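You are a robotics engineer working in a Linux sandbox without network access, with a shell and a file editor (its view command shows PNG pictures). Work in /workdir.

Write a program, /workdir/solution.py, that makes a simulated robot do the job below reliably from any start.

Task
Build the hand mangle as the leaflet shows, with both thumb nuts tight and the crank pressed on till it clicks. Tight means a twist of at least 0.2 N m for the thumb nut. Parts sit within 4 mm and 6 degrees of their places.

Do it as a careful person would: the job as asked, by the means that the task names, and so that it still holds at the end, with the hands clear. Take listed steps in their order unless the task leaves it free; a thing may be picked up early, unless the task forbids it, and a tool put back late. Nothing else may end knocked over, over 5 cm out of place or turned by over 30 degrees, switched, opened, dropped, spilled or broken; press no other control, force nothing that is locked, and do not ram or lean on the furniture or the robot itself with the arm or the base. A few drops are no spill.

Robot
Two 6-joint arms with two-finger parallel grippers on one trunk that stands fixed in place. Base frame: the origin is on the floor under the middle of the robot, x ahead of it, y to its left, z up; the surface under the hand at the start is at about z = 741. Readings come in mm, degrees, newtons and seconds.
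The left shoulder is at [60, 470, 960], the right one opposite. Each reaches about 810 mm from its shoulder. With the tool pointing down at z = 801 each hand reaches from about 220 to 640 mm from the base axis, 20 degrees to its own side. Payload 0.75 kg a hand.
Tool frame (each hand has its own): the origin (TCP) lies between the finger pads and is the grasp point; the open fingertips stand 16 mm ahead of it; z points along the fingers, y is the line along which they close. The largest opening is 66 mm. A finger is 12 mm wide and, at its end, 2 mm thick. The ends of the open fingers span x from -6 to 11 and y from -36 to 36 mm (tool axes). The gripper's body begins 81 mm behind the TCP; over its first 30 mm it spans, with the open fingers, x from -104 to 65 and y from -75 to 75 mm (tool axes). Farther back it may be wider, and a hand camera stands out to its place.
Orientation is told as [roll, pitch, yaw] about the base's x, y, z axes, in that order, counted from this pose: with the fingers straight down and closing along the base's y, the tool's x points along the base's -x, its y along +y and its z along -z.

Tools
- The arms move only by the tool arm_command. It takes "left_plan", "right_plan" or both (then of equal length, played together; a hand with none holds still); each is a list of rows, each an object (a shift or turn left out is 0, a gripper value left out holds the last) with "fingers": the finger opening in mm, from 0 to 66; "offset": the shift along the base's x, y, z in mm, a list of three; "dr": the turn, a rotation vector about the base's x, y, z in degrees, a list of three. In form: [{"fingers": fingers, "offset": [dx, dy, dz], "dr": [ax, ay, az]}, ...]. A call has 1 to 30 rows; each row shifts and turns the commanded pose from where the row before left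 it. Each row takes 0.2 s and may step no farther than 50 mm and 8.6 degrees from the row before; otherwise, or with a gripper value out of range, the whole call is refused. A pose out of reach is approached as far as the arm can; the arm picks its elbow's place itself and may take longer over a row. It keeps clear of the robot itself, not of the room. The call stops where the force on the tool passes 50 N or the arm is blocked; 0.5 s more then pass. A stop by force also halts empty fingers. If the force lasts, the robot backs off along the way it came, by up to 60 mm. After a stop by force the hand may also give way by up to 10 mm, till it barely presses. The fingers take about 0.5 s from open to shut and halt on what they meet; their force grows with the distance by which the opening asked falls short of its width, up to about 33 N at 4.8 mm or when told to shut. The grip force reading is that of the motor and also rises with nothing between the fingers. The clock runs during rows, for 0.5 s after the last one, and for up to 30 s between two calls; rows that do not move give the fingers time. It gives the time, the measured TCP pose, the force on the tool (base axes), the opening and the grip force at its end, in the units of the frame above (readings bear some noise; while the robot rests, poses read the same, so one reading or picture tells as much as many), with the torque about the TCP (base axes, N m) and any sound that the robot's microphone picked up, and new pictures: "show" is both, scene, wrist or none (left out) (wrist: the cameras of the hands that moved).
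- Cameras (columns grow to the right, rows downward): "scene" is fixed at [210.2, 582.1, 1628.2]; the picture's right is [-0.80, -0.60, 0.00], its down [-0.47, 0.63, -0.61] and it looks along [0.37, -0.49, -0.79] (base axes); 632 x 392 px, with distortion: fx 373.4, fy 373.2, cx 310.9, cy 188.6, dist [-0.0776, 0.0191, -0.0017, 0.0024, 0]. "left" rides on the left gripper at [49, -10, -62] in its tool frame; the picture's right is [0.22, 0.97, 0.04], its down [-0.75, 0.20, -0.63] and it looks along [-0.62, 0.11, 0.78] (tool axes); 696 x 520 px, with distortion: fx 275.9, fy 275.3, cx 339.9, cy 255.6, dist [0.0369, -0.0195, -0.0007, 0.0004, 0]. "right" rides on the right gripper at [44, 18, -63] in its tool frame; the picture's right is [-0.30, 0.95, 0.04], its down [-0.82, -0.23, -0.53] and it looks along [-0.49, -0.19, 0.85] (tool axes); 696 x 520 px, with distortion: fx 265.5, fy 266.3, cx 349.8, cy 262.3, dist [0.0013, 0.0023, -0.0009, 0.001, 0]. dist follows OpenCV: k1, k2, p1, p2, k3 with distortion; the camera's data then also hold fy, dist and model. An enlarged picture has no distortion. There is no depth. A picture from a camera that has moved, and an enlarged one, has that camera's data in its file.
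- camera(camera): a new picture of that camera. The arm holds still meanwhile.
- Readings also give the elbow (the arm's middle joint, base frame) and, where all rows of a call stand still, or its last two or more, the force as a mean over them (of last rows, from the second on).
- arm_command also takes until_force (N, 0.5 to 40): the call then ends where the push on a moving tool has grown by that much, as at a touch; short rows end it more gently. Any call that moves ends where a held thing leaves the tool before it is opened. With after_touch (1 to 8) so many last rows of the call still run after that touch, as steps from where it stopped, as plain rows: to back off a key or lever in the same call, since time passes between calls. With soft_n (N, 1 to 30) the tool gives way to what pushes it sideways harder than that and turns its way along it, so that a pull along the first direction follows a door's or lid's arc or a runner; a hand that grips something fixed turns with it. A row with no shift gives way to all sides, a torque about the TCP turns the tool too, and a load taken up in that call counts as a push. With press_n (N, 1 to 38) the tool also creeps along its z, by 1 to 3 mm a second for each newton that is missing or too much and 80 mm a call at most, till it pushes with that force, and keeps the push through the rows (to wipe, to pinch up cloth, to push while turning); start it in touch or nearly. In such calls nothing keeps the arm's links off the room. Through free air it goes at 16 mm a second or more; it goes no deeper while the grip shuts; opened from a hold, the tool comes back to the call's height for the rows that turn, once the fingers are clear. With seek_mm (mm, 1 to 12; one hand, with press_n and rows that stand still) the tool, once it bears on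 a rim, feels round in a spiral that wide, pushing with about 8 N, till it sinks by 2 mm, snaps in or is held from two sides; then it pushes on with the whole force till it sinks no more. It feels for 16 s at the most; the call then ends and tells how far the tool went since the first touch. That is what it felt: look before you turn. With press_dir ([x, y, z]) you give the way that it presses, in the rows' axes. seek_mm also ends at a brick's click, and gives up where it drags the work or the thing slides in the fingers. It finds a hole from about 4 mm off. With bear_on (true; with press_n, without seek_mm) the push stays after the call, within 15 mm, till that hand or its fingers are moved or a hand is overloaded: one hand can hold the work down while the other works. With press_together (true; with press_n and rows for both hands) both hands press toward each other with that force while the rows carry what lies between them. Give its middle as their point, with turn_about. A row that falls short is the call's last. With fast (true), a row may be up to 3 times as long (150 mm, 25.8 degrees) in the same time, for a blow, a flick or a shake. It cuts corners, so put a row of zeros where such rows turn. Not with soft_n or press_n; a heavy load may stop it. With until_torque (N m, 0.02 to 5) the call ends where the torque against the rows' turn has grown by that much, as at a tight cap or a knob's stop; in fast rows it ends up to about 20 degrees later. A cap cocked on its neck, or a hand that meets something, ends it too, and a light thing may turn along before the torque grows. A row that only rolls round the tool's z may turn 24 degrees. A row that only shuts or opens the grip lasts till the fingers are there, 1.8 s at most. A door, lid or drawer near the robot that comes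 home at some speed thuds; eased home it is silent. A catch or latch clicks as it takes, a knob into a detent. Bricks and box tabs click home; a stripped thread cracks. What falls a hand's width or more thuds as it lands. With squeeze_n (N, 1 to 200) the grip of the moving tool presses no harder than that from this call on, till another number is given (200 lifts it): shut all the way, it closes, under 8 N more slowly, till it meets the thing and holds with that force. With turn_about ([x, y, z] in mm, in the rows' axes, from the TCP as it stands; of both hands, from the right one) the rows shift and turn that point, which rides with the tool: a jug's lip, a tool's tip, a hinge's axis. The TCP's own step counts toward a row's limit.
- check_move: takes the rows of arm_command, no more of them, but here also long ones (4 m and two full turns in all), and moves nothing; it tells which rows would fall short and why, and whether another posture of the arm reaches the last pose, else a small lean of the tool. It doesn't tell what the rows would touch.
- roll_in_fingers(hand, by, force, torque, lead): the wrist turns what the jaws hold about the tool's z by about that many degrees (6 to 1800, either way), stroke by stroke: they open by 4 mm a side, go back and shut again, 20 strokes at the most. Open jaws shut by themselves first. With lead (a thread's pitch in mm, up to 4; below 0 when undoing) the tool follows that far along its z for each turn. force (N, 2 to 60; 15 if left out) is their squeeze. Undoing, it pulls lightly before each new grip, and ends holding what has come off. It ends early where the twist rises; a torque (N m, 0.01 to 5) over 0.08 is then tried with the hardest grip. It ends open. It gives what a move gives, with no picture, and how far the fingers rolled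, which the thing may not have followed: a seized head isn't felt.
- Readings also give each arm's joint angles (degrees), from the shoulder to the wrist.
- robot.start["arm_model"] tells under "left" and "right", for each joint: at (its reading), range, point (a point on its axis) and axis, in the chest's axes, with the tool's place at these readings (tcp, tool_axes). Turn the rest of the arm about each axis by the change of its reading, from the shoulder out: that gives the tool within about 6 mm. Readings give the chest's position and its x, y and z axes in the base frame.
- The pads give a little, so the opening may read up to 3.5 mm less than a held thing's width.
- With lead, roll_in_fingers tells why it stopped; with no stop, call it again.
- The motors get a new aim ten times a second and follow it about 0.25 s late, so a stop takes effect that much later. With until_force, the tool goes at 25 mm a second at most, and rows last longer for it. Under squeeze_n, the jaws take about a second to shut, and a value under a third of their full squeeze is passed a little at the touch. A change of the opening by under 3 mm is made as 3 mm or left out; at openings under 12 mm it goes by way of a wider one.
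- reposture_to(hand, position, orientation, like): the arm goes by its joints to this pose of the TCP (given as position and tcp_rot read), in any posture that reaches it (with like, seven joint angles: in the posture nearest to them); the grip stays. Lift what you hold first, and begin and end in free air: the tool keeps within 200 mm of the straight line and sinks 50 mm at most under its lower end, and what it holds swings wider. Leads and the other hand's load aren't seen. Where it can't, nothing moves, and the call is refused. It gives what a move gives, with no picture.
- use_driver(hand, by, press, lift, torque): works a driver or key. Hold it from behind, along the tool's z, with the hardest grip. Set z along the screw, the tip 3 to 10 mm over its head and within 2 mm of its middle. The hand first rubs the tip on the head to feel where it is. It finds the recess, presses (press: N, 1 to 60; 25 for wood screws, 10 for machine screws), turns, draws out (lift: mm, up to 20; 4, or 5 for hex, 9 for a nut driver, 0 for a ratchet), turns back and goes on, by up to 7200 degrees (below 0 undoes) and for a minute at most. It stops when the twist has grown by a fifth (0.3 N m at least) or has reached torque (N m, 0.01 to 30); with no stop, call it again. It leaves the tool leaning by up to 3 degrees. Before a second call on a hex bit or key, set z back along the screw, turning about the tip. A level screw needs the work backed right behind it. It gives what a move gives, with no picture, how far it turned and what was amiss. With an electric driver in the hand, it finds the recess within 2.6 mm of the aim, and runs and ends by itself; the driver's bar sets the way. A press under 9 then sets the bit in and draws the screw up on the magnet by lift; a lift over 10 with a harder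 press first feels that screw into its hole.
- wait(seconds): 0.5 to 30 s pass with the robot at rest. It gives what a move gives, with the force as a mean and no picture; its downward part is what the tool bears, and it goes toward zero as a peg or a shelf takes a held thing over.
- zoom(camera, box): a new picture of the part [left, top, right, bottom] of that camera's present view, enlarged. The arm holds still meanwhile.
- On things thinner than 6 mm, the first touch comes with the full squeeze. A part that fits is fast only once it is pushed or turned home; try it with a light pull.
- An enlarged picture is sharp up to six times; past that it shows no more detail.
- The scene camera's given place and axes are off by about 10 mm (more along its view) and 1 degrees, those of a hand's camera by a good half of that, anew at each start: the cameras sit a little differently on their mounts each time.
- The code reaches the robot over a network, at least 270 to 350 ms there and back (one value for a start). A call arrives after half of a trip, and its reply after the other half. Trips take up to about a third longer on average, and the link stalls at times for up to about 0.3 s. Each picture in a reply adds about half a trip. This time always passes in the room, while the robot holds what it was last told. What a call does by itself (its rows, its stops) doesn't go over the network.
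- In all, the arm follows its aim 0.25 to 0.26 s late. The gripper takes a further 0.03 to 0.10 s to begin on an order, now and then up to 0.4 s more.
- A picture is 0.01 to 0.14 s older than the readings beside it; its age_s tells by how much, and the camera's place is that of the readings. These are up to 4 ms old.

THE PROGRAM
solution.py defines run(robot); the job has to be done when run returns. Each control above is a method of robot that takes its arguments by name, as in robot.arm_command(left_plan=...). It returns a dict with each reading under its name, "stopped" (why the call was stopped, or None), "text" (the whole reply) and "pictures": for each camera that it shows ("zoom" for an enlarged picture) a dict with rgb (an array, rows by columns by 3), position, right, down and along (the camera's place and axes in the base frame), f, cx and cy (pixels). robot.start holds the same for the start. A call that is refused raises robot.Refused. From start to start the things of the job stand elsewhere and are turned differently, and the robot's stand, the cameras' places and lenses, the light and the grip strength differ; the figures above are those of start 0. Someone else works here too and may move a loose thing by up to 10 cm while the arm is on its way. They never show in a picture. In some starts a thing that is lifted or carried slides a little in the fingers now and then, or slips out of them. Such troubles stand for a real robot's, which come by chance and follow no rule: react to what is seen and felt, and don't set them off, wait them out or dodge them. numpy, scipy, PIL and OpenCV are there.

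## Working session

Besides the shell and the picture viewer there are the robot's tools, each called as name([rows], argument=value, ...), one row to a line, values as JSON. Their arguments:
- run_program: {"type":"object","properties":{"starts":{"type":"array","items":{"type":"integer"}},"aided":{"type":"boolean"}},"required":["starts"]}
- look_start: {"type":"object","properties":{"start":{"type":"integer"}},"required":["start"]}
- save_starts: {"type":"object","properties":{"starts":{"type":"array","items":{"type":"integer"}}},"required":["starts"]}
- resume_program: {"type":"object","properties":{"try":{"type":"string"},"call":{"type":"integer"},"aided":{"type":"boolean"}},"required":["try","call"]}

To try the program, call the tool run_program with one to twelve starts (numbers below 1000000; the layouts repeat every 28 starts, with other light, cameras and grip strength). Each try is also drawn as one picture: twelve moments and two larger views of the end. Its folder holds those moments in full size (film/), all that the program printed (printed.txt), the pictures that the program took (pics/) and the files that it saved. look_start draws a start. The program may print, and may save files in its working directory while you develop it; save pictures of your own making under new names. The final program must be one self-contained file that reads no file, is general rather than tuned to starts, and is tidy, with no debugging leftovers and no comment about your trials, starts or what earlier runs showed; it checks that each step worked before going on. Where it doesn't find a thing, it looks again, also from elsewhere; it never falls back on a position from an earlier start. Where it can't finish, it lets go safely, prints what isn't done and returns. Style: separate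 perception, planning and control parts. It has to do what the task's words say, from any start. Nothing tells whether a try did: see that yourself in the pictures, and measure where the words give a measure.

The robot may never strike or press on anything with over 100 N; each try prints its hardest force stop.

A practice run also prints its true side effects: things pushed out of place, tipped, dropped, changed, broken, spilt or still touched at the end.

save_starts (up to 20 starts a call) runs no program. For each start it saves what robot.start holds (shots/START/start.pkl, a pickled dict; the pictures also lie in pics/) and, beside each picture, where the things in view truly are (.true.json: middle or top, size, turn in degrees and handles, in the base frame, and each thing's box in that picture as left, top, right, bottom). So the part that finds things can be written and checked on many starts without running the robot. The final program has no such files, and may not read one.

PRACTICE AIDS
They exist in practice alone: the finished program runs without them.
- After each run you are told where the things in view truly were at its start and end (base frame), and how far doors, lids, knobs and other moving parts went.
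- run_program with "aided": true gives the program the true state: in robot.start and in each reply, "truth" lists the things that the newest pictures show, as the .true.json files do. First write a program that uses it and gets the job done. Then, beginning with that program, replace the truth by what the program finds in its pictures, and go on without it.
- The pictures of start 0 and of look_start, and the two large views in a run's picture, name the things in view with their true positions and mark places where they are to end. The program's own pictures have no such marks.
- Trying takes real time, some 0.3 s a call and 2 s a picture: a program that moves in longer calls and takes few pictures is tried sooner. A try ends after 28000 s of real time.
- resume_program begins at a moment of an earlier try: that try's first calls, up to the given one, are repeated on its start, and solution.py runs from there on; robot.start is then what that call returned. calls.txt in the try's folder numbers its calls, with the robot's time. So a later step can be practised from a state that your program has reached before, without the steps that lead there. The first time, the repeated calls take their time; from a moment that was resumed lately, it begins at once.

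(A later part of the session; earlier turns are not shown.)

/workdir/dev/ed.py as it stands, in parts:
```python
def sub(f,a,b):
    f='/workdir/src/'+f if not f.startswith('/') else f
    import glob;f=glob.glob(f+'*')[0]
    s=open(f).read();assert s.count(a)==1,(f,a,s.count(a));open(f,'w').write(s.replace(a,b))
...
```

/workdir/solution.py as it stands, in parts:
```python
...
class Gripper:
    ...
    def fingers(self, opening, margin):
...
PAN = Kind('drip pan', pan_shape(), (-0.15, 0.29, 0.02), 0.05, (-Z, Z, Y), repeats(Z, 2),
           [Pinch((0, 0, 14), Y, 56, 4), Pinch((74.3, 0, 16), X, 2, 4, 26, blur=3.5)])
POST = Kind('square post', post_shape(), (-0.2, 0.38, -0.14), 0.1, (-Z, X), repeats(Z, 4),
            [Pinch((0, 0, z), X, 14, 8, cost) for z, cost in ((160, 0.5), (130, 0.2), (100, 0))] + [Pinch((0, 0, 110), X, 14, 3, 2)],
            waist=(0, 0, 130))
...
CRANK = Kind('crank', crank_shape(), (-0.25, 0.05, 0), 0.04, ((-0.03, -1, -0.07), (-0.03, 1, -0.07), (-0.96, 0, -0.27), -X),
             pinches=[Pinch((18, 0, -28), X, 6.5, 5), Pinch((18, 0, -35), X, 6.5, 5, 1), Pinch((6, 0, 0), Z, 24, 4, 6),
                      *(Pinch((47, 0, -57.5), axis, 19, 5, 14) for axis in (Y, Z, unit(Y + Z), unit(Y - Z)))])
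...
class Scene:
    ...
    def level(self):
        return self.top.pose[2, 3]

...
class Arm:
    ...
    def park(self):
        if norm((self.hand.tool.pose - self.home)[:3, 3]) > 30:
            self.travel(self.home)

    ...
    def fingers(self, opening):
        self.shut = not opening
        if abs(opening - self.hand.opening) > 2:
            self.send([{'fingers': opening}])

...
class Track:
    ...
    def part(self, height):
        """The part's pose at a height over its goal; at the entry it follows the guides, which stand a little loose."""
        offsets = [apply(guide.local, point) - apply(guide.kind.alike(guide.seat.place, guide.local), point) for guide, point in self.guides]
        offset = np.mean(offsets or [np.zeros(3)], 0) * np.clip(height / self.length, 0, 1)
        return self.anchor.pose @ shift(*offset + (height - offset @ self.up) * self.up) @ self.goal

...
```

View /workdir/m.png

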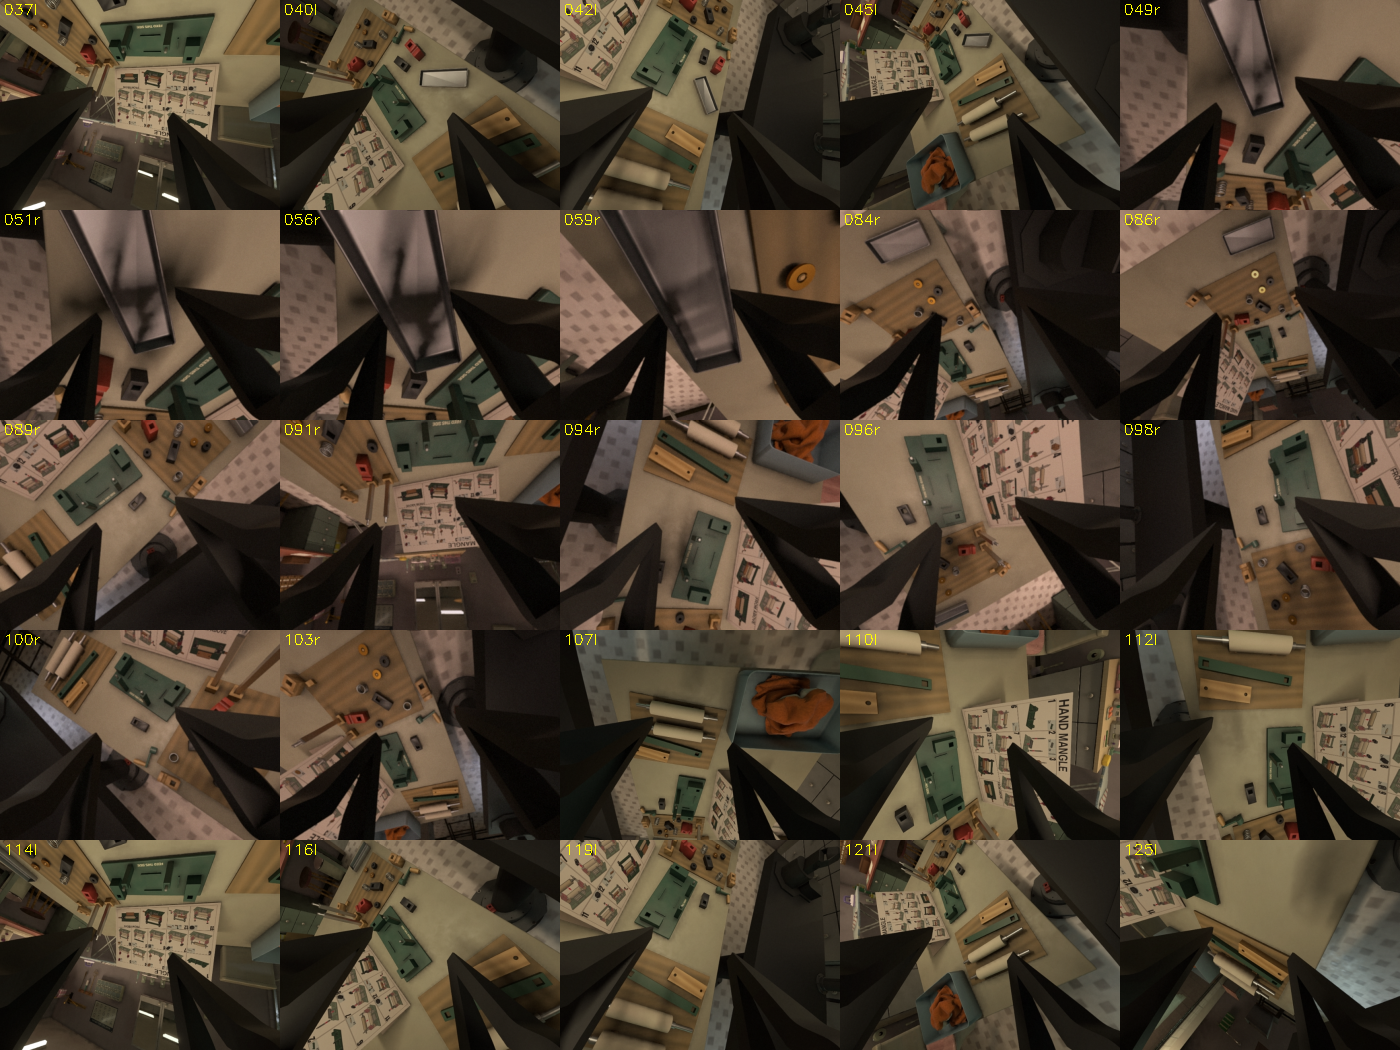

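```bash
cd /workdir; grep -n "def slide" -A42 src/h1_skills*; echo ------; grep -n "def undone" -A22 src/i_job*; echo ------; grep -n "def plan_slide" -A60 src/f2_plan*; echo -----; grep -n "def park" -A25 src/g2_arm*; cat dev/ed.py
```

```text
377:def slide(arm, thing, hold, way):
378-    """Slides a part over the table with the shut fingertips."""
379-    arm.fingers(0)
380-    arm.travel(thing.pose @ hold @ shift(z=-STANDOFF))
381-    arm.look(thing)
382-    tool = thing.pose @ hold
383-    arm.glide(shift(z=22) @ tool)
384-    arm.push(tool, shift(*way) @ tool)
385-    thing.local = inverse(thing.parent.pose) @ shift(*(arm.hand.tool.pose - tool)[:2, 3]) @ thing.pose
386-    arm.scene.unsettle(thing, 1)
387-    arm.glide(shift(*0.9 * way + 47 * Z) @ tool)
388-    arm.fingers(WIDEST)
389-    arm.look(thing)
390-
391-
392:def slide_base(arms, base, carries):
393-    """Slides the base over the table with one hand or both."""
394-    scene, goal = arms[0].scene, carries[0].goal
395-    for arm, carry in zip(arms, carries):
396-        if not reach_for(arm, base, carry):
397-            raise Trouble('the base has been moved')
398-        grip(arm, base, carry)
399-    holds = [inverse(base.pose) @ arm.hand.tool.pose for arm in arms]
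400-    aim = base.pose
401-    for _ in range(5):
402-        lag = twist_between(base.pose, goal, base.pose[:3, 3])
403-        if norm(lag[:3]) < 5 and abs(lag[5]) < 3 * DEG:
404-            break
405-        aim = moved(aim, lag, aim[:3, 3])
406-        if norm((aim - goal)[:3, 3]) > 50:
407-            break
408-        push_together(arms, [aim @ hold for hold in holds])
409-        was, now = (base.pose @ holds)[:, :3, 3], np.array([arm.hand.tool.pose[:3, 3] for arm in arms])
410-        change = np.r_[(now - was).mean(0)[:2], 0, 0, 0, np.cross(unit(was[-1] - was[0]), unit(now[-1] - now[0]))[2]]
411-        base.local = inverse(scene.top.pose) @ moved(base.pose, change, was.mean(0))
412-    scene.unsettle(base, 0.5 if len(arms) > 1 else 1.5)
413-    push_together(arms, [arm.hand.tool.pose for arm in arms])
414-    for arm, carry in zip(arms, carries):
415-        let_go(arm, carry.stop.opening(carry.pinch))
416-        arm.look(base)
417-
418-
419-def push_together(arms, tools):
420-    """Moves both hands to their poses in one call."""
421-    count = min(int(max(norm((tool - arm.aim)[:3, 3]) for arm, tool in zip(arms, tools)) / 7) + 2, Arm.ROWS)
422-    plans = {arm.hand.name + '_plan': arm.servo.rows(arm.line([blend(arm.aim, tool, (step + 1) / count) for step in range(count)], 45))
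423-             for arm, tool in zip(arms, tools)}
424-    arms[0].command(plans)
------
225:    def undone(self):
226-        for seat in itertools.chain(*self.steps):
227-            part = self.scene.part_in(seat)
228-            if not part or (part.kind not in (POST, CRANK) and part.misfit > 2):
229-                yield f"a {seat.kind.name} isn't in its place"
230-            elif part.kind is NUT and not part.fast:
231-                yield "a thumb nut isn't tight"
232-
233-
234-def run(robot):
235-    job = Job(robot)
236-    try:
237-        job.build()
238-    finally:
239-        job.stand_clear()
240-        undone = list(job.undone())
241-        print('Not done: ' + '; '.join(undone) if undone else 'The mangle is built.')
------
215:def plan_slide(scene, thing):
216-    """A hand, its tool's pose against a part, and a shift by which its shut fingertips slide that to where it is easier to take.
217-
218-    They press on its top; a part that the hands keep failing to take may also be pushed from the side. None if neither can be done.
219-    """
220-    hand = min(scene.hands.values(), key=lambda hand: norm(hand.linkage.shoulder - thing.middle))
221-    room, out = Room(scene, thing), (thing.middle - hand.linkage.shoulder) * (1, 1, 0)
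222-    floor, shadow = FloorMap(scene, room.bodies), footprint(thing.skin)
223-
224-    def possible(slides, press):
225-        for tip, way, motion in slides:
226-            heights = floor.height[floor.cells(np.array([apply(moved(np.eye(4), step, thing.middle), shadow) for step in np.linspace(0, motion, 9)]))]
227-            if ((heights <= heights[0]) & (heights > 0))[:, heights[0] > 0].mean() >= (1 if press else 0.93):
228-                tool = plan_poke(hand, room, tip, way)
229-                if tool is not None:
230-                    yield motion, (hand, inverse(thing.pose) @ shift(z=-press) @ tool, way)
231-
232-    def access_after(option):
233-        ghost = copy(thing)
234-        ghost.local = inverse(thing.parent.pose) @ moved(thing.pose, option[0], thing.middle)
235-        return min(Access(scene, ghost, room).cost, 50) + abs(norm(out + option[0][:3]) - 450) / 20
236-
237-    stuck = thing.grace > 1 or len(thing.failed_grips) > 1
238-    dragged = next(possible(drags(thing, unit(out) * np.sign(450 - norm(out))), 7), None)
239-    return (dragged or min(possible(nudges(thing) if stuck else (), 0), key=access_after, default=(None, None)))[1]
240-
241-
242-def seat_stops(base, seat):
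243-    return [Stop(base @ seat.place @ entry, base[:3, :3] @ (seat.way - entry[:3, 3]), norm(rotation_vector(entry)) / 2, seat, 5)
244-            for entry in seat.entries]
245-
246-
247-def plan_base_shift(scene):
248-    """Where to slide the base so that the arms reach all round it and can press the crank on, and the loose parts that lie in its way."""
249-    base = scene.the(BASE)
250-    loose = [thing for thing in scene.things if thing.loose]
251-    room = Room(scene, *(thing for thing in scene.things if thing.kind not in FIXTURES))
252-    floor, points = FloorMap(scene, room.bodies), footprint(BASE.shape.vertices)
253-    least = min(floor.free[floor.cells(apply(base.pose, points))].min(), 9)
254-    into_table = inverse(scene.the(TABLE).pose)
255-    walled_in = [Access(scene, thing, room) for thing in loose if Access(scene, thing, Room(scene, *loose)).cost > 10]
256-
257-    def strain(T):
258-        left, right = (apply(inverse(T), hand.linkage.shoulder) for hand in scene.hands.values())
259-        excess = [(norm(left - (-POST_X, POST_Y, 430)) - 595) / 20, (norm(right - (POST_X, POST_Y, 430)) - 595) / 25,
260-                  (norm(left[:2] - (0, AXLE_Y)) - 560) / 18, (120 - apply(into_table @ T, (0, -65, 0))[1]) / 25, (-right[1] - 430) / 25]
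261-        return (np.maximum(excess, 0) ** 2).sum()
262-
263-    def hindrance(T):
264-        return 8 * sum(access.barred_by(BASE.shape.placed(T)) for access in walled_in)
265-
266-    options = []
267-    for x, y, yaw in itertools.product(range(-200, 41, 10), range(-80, 161, 10), np.arange(-24, 25, 4) * DEG):
268-        T = moved(base.pose, np.array([x, y, 0, 0, 0, yaw]), base.pose[:3, 3])
269-        if floor.free[floor.cells(apply(T, points))].min() >= least:
270-            options.append((strain(T) + 2 + np.hypot(x, y) / 100 + abs(yaw) * 3, T))
271-    best = (strain(base.pose) + hindrance(base.pose), base.pose, [])
272-    for cost, T in sorted(options, key=lambda option: option[0]):
273-        if cost > best[0]:
274-            break
275-        way = np.concatenate([apply(blend(base.pose, T, share), points) for share in (0.25, 0.5, 0.75)])
-----
108:    def park(self):
109-        if norm((self.hand.tool.pose - self.home)[:3, 3]) > 30:
110-            self.travel(self.home)
111-
112-    def relax(self):
113-        """Stops pressing on whatever the hand touches."""
114-        self.send(self.servo.rows([self.reading]))
115-
116-    def press(self, tool, point, way, force):
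117-        """Presses one way with a point of the tool, harder and harder, up to a force or a click.
118-
119-        Each soft joint is aimed as far beyond the tool's pose as its share of the load asks, so that the tool doesn't twist.
120-        """
121-        q = self.hand.posture(tool)
122-        give = Servo.GIVE * (way @ self.hand.linkage.jacobian(q, point)[:3]) / 1000
123-        for load in np.arange(4, force, 3):
124-            if self.clicked or -way @ self.reply[self.hand.name + '_ft_force'] > force:
125-                break
126-            self.follow(np.linspace(self.servo.aim, q + load * give, 5)[1:])
127-
128-    def fingers(self, opening):
129-        self.shut = not opening
130-        if abs(opening - self.hand.opening) > 2:
131-            self.send([{'fingers': opening}])
132-
133-    def snap(self):
def sub(f,a,b):
    f='/workdir/src/'+f if not f.startswith('/') else f
    import glob;f=glob.glob(f+'*')[0]
    s=open(f).read();assert s.count(a)==1,(f,a,s.count(a));open(f,'w').write(s.replace(a,b))
def between(f,a,b,new):
    "replace from the start of a up to (not including) b; b None = end of file"
    import glob;f=glob.glob('/workdir/src/'+f+'*')[0]
    s=open(f).read();assert s.count(a)==1,(f,a,s.count(a));i=s.index(a);j=len(s) if b is None else s.index(b,i+1)
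    open(f,'w').write(s[:i]+new+s[j:])
```

```bash
cd /workdir; grep -n "def make_room" -A45 src/i_job* src/h1_skills*; d=$(dirname $(find . -maxdepth 3 -type d -name '065_start136' | head -1)); ls -ld --time-style=full-iso $d/065_* $d/064_*
```

```text
src/i_job.py:119:    def make_room(self):
src/i_job.py-120-        """Slides the base into good reach, by stages as long as only one hand gets at it."""
src/i_job.py-121-        base = self.scene.the(BASE)
src/i_job.py-122-        for _ in range(3):
src/i_job.py-123-            site, blocking = plan_base_shift(self.scene)
src/i_job.py-124-            if np.allclose(site, base.pose, atol=5):
src/i_job.py-125-                return
src/i_job.py-126-            self.lay_out(site, blocking, [base_lane(base.pose, site)])
src/i_job.py-127-            carries = plan_base_grips(self.scene, site)
src/i_job.py-128-            self.arm_for(carries[0].hand)
src/i_job.py-129-            slide_base([self.arms[carry.hand] for carry in carries], base, carries)
src/i_job.py-130-            if len(carries) > 1:
src/i_job.py-131-                return
src/i_job.py-132-
src/i_job.py-133-    def draw_near(self, thing):
src/i_job.py-134-        """Slides a part into better reach if it could at best be taken far askew."""
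src/i_job.py-135-        plan = Access(self.scene, thing, Room(self.scene, *self.scene.lying())).cost > 13 and plan_slide(self.scene, thing)
src/i_job.py-136-        if plan:
src/i_job.py-137-            slide(self.arm_for(plan[0]), thing, *plan[1:])
src/i_job.py-138-
src/i_job.py-139-    def clear_way(self, thing):
src/i_job.py-140-        """Moves the parts that keep the hands from a thing; failing that, they are all planned for more daringly from now on."""
src/i_job.py-141-        scene = self.scene
src/i_job.py-142-        access = Access(scene, thing, Room(scene, *scene.lying()))
src/i_job.py-143-        blocking = [other for other in scene.lying() if other is not thing and access.barred_by(other.solids)]
src/i_job.py-144-        lane = Solid(np.r_[access.balls[:, :3], corners(thing.middle - 50, thing.middle + 50)])
src/i_job.py-145-        if not (blocking and self.lay_out(scene.the(BASE).pose, blocking, [lane])):
src/i_job.py-146-            for part in (thing, *blocking):
src/i_job.py-147-                part.grace = min(part.grace + 0.7, 2)
src/i_job.py-148-            raise Lost(f'no hand can bring the {thing.kind.name} to its place')
src/i_job.py-149-
src/i_job.py-150-    def fill(self, seat):
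src/i_job.py-151-        """Brings a part into a seat unless there is one, and returns it."""
src/i_job.py-152-        for number in range(7):
src/i_job.py-153-            if self.scene.part_in(seat):
src/i_job.py-154-                return self.scene.part_in(seat)
src/i_job.py-155-            thing = dict(self.pairs())[seat]
src/i_job.py-156-            if thing is None:
src/i_job.py-157-                raise Lost(f"the {seat.kind.name} isn't to be seen")
src/i_job.py-158-            if not (number or thing.holder):
src/i_job.py-159-                self.draw_near(thing)
src/i_job.py-160-            if not self.carry(thing, seat_stops(self.scene.the(BASE).pose, seat)):
src/i_job.py-161-                self.clear_way(thing)
src/i_job.py-162-        raise Trouble(f"the {seat.kind.name} doesn't get nearer to its place")
src/i_job.py-163-
src/i_job.py-164-    def tighten(self, seat):
drwxr-xr-x 4 agent agent 4096 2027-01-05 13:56:06.661481602 +0000 ./runs/064_start111
drwxr-xr-x 4 agent agent 4096 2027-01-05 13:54:15.013476893 +0000 ./runs/064_start120
drwxr-xr-x 4 agent agent 4096 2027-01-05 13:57:21.405484755 +0000 ./runs/064_start123
drwxr-xr-x 4 agent agent 4096 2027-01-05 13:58:50.281488504 +0000 ./runs/064_start126
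drwxr-xr-x 4 agent agent 4096 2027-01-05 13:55:37.889480389 +0000 ./runs/064_start42
drwxr-xr-x 4 agent agent 4096 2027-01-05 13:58:31.497487711 +0000 ./runs/064_start98
drwxr-xr-x 4 agent agent 4096 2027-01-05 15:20:12.249694417 +0000 ./runs/065_start136
drwxr-xr-x 4 agent agent 4096 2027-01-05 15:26:06.269709349 +0000 ./runs/065_start137
drwxr-xr-x 4 agent agent 4096 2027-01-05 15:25:19.241707365 +0000 ./runs/065_start138
drwxr-xr-x 4 agent agent 4096 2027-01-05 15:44:58.129757089 +0000 ./runs/065_start139
drwxr-xr-x 4 agent agent 4096 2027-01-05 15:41:17.921747801 +0000 ./runs/065_start140
drwxr-xr-x 4 agent agent 4096 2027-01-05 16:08:55.045817696 +0000 ./runs/065_start141
drwxr-xr-x 4 agent agent 4096 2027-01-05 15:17:36.657687854 +0000 ./runs/065_start142
drwxr-xr-x 4 agent agent 4096 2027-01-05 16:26:37.729862518 +0000 ./runs/065_start143
drwxr-xr-x 4 agent agent 4096 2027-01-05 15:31:07.837722069 +0000 ./runs/065_start148
drwxr-xr-x 4 agent agent 4096 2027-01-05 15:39:03.837742145 +0000 ./runs/065_start151
drwxr-xr-x 4 agent agent 4096 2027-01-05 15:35:08.493732219 +0000 ./runs/065_start154
drwxr-xr-x 4 agent agent 4096 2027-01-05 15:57:35.049789015 +0000 ./runs/065_start163
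```

```bash
cd /workdir/dev && python - <<'E'
from ed import *
sub('h1_skills','''    """Slides a part over the table with the shut fingertips."""
    arm.fingers(0)
''','''    """Slides a part over the table with the fingertips, which are first shut in free air."""
    arm.park()
    arm.fingers(0)
''')
sub('i_job',"part.kind not in (POST, CRANK) and part.misfit > 2","part.kind not in (PAN, POST, CRANK) and part.misfit > 2")
sub('f2_plan',"""            if ((heights <= heights[0]) & (heights > 0))[:, heights[0] > 0].mean() >= (1 if press else 0.93):
""","""            level = ((heights <= heights[0]) & (heights > 0))[:, heights[0] > 0]
            if level.size and level.mean() >= (1 if press else 0.93):
""")
E
cd /workdir && python dev/clean.py && python -c "import solution" && diff solution.py solution_065.py; grep -n "def part_in" -A6 solution.py; grep -n "misfit" solution.py
```

```text
unused []
undefined set()
lines 3419 longest 150 prints 3 open []
2197,2198c2197
<             level = ((heights <= heights[0]) & (heights > 0))[:, heights[0] > 0]
<             if level.size and level.mean() >= (1 if press else 0.93):
---
>             if ((heights <= heights[0]) & (heights > 0))[:, heights[0] > 0].mean() >= (1 if press else 0.93):
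3059,3060c3058
<     """Slides a part over the table with the fingertips, which are first shut in free air."""
<     arm.park()
---
>     """Slides a part over the table with the shut fingertips."""
3406c3404
<             if not part or (part.kind not in (PAN, POST, CRANK) and part.misfit > 2):
---
>             if not part or (part.kind not in (POST, CRANK) and part.misfit > 2):
1455:    def part_in(self, seat):
1456-        return next((thing for thing in self.things if thing.seat is seat), None)
1457-
1458-    def lying(self):
1459-        return [thing for thing in self.things if thing.loose and not thing.holder]
1460-
1461-    def missing(self):
1382:    def misfit(self):
3017:    for view in plan_views(arm.scene, arm.hand, thing, 170, 2 * (doubtful or not seen or thing.misfit > 1)):
3024:    if thing.misfit > 1.3:
3406:            if not part or (part.kind not in (PAN, POST, CRANK) and part.misfit > 2):
```

run_program(starts=[168,145])

```text
start 168: the program ran to its end; ended at 2181 s after 1075 calls; force stops 0; side effects: none; picture: runs/066_start168/film.png
truly, at the start (base frame, mm): mangle base middle [527.0, -15.0, 790.0], turned -92.0 degrees; drip pan middle [584.0, 199.0, 757.0], turned 171.0 degrees; feed shelf middle [369.0, 180.0, 754.0], turned -90.0 degrees; top bar middle [519.0, 277.0, 754.0], turned 171.0 degrees; long axle roller middle [535.0, 425.0, 769.0], turned 81.0 degrees; short axle roller middle [521.0, 352.0, 769.0], turned 81.0 degrees; square post middle [570.0, -244.0, 845.0], turned -164.0 degrees; beech bearing middle [633.0, -38.0, 758.0], turned -167.0 degrees; red bearing middle [515.0, -298.0, 770.0], turned -92.0 degrees; black bearing middle [499.0, -362.0, 759.0], turned -118.0 degrees;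 pressure spring middle [474.0, -404.0, 761.0], turned 17.0 degrees; thick washer middle [379.0, -339.0, 757.0], turned 88.0 degrees; square post middle [589.0, -294.0, 845.0], turned 2.0 degrees; beech bearing middle [580.0, -515.0, 758.0], turned -135.0 degrees; red bearing middle [408.0, -46.0, 764.0], turned 11.0 degrees; black bearing middle [323.0, -13.0, 753.0], turned -53.0 degrees
truly, at the end (base frame, mm): mangle base middle [444.0, 20.0, 790.0], turned -99.0 degrees; drip pan middle [448.0, 21.0, 763.0], turned 81.0 degrees; feed shelf middle [394.0, 28.0, 833.0], turned 81.0 degrees; top bar middle [477.0, 15.0, 922.0], turned 81.0 degrees; long axle roller middle [446.0, 7.0, 819.0], turned -9.0 degrees; short axle roller middle [450.0, 21.0, 863.0], turned 171.0 degrees; beech bearing middle [444.0, -98.0, 803.0], turned -99.0 degrees; red bearing middle [444.0, -98.0, 842.0], turned -100.0 degrees; black bearing middle [445.0, -97.0, 875.0], turned -102.0 degrees; pressure spring middle [458.0, -100.0, 901.0], turned -92.0 degrees; beech bearing middle [482.0, 134.0, 803.0], turned -101.0 degrees; red bearing middle [482.0, 134.0, 842.0], turned -102.0 degrees; black bearing middle [482.0, 133.0, 875.0], turned -102.0 degrees; pressure spring middle [496.0, 130.0, 901.0], turned -144.0 degrees; thick washer middle [458.0, -100.0, 931.0], turned -107.0 degrees; thumb nut middle [496.0, 131.0, 941.0], turned 15.0 degrees
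Trouble: the right camera doesn't show the beech bearing in its place
The mangle is built.

start 145: the program ran to its end; ended at 2135 s after 1094 calls; force stops 0; side effects: none; picture: runs/066_start145/film.png
truly, at the start (base frame, mm): mangle base middle [520.0, 30.0, 791.0], turned -92.0 degrees; drip pan middle [609.0, 250.0, 759.0], turned -9.0 degrees; feed shelf middle [404.0, 223.0, 756.0], turned -94.0 degrees; top bar middle [527.0, 331.0, 756.0], turned -176.0 degrees; long axle roller middle [535.0, 467.0, 771.0], turned 88.0 degrees; short axle roller middle [530.0, 392.0, 771.0], turned 88.0 degrees; square post middle [571.0, -212.0, 846.0], turned 154.0 degrees; beech bearing middle [308.0, -236.0, 765.0], turned -156.0 degrees; red bearing middle [491.0, -268.0, 771.0], turned 62.0 degrees; black bearing middle [394.0, -4.0, 754.0], turned -29.0 degrees; pressure spring middle [426.0, -311.0, 763.0], turned 126.0 degrees; thick washer middle [367.0, -299.0, 759.0], turned 82.0 degrees; square post middle [552.0, -267.0, 846.0], turned 16.0 degrees; beech bearing middle [266.0, -310.0, 764.0], turned -95.0 degrees; red bearing middle [547.0, -430.0, 769.0], turned -47.0 degrees; black bearing middle [306.0, -391.0, 760.0], turned 155.0 degrees
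truly, at the end (base frame, mm): mangle base middle [445.0, 48.0, 791.0], turned -96.0 degrees; drip pan middle [451.0, 46.0, 765.0], turned -96.0 degrees; feed shelf middle [395.0, 53.0, 834.0], turned -96.0 degrees; top bar middle [477.0, 46.0, 923.0], turned 84.0 degrees; long axle roller middle [448.0, 34.0, 820.0], turned 174.0 degrees; short axle roller middle [450.0, 48.0, 865.0], turned 174.0 degrees; beech bearing middle [476.0, 163.0, 804.0], turned -100.0 degrees; red bearing middle [476.0, 163.0, 843.0], turned -99.0 degrees; black bearing middle [476.0, 163.0, 877.0], turned -99.0 degrees; pressure spring middle [490.0, 160.0, 902.0], turned 162.0 degrees; thick washer middle [491.0, 161.0, 932.0], turned 164.0 degrees; beech bearing middle [450.0, -70.0, 804.0], turned -96.0 degrees; red bearing middle [450.0, -70.0, 843.0], turned -97.0 degrees; black bearing middle [451.0, -70.0, 877.0], turned -97.0 degrees; pressure spring middle [465.0, -71.0, 902.0], turned 153.0 degrees; thumb nut middle [490.0, 161.0, 943.0], turned -136.0 degrees
Trouble: the crank doesn't click on
The mangle is built.
```

```bash
cd /workdir; cp solution.py solution_066.py; cp -r src src_bak_066; cat runs/065_start136/printed.txt; echo; cat runs/065_start151/printed.txt; echo; cat runs/065_start143/printed.txt; grep -n -i "left the\|slip\|leaves" runs/065_start136/calls.txt runs/065_start151/calls.txt runs/065_start143/calls.txt | cut -c1-260; tail -3 runs/065_start136/calls.txt | cut -c1-200
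```

```text
Trouble: the fingers are held up on their way round the thumb nut
Trouble: the thumb nut doesn't go into its place
Trouble: the right camera doesn't show the base in its place
Trouble: stopped in row 5 (right hand): the held thing left the tool; the commanded pose is now the measured one
Trouble: the fingers close to 0 mm on the thumb nut
Trouble: the right camera doesn't show the thumb nut in its place
Trouble: the right camera doesn't show the thumb nut in its place
Trouble: the fingers are held up on their way round the thumb nut
Trouble: the right camera doesn't show the thumb nut in its place
Trouble: the right camera doesn't show the thumb nut in its place
Trouble: no hand can bring the thumb nut to its place
Trouble: no hand can bring the thumb nut to its place
Trouble: the right camera doesn't show the thumb nut in its place
Not done: a thumb nut isn't tight; a thumb nut isn't in its place; a crank isn't in its place; a feed shelf isn't in its place

Trouble: stopped in row 5 (right hand): the held thing left the tool; the commanded pose is now the measured one
Trouble: stopped in row 4 (right hand): the held thing left the tool; the commanded pose is now the measured one
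Trouble: stopped in row 5 (right hand): the held thing left the tool; the commanded pose is now the measured one
Trouble: stopped in row 5 (left hand): the held thing left the tool; the commanded pose is now the measured one
Trouble: the left camera doesn't show the black bearing in its place
Trouble: the left camera doesn't show the black bearing in its place
Trouble: the left camera doesn't show the black bearing in its place
Trouble: the fingers close to 0 mm on the black bearing
Trouble: the left camera doesn't show the black bearing in its place
Trouble: the left camera doesn't show the black bearing in its place
Trouble: the left camera doesn't show the black bearing in its place
Trouble: the left camera doesn't show the black bearing in its place
Trouble: the left camera doesn't show the black bearing in its place
Trouble: the fingers close to 0 mm on the black bearing
Not done: a black bearing isn't in its place; a black bearing isn't in its place; a pressure spring isn't in its place; a pressure spring isn't in its place; a top bar isn't in its place; a washer isn't in its place; a washer isn't in its place; a thumb nut isn't in its place; a thumb nut isn't in its place; a crank isn't in its place; a feed shelf isn't in its place

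Trouble: stopped in row 7 (left hand): the held thing left the tool; the commanded pose is now the measured one
Trouble: the left camera doesn't show the red bearing in its place
Trouble: the left camera doesn't show the red bearing in its place
Trouble: the left camera doesn't show the red bearing in its place
Trouble: the left camera doesn't show the red bearing in its place
Trouble: the left camera doesn't show the red bearing in its place
solution.py:2197: RuntimeWarning: Mean of empty slice.
  if ((heights <= heights[0]) & (heights > 0))[:, heights[0] > 0].mean() >= (1 if press else 0.93):
numpy/_core/_methods.py:144: RuntimeWarning: invalid value encountered in scalar divide
  ret = ret.dtype.type(ret / rcount)
Trouble: no hand can bring the beech bearing to its place
Trouble: no hand can bring the beech bearing to its place
Trouble: no hand can bring the beech bearing to its place
Trouble: no hand can bring the beech bearing to its place
Trouble: no hand can bring the beech bearing to its place
Trouble: no hand can bring the beech bearing to its place
Trouble: no hand can bring the beech bearing to its place
Trouble: no hand can bring the beech bearing to its place
Trouble: no hand can bring the beech bearing to its place
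Trouble: no hand can bring the beech bearing to its place
Trouble: no hand can bring the beech bearing to its place
Trouble: no hand can bring the beech bearing to its place
Not done: a beech bearing isn't in its place; a beech bearing isn't in its place; a long axle roller isn't in its place; a red bearing isn't in its place; a red bearing isn't in its place; a short axle roller isn't in its place; a black bearing isn't in its place; a black bearing isn't in its place; a pressure spring isn't in its place; a pressure spring isn't in its place; a top bar isn't in its place; a washer isn't in its place; a washer isn't in its place; a thumb nut isn't in its place; a thumb nut isn't in its place; a crank isn't in its place; a feed shelf isn't in its place
1164 2523.8 s camera
1165 2525.8 s arm_command
1166 2529.6 s arm_command
```

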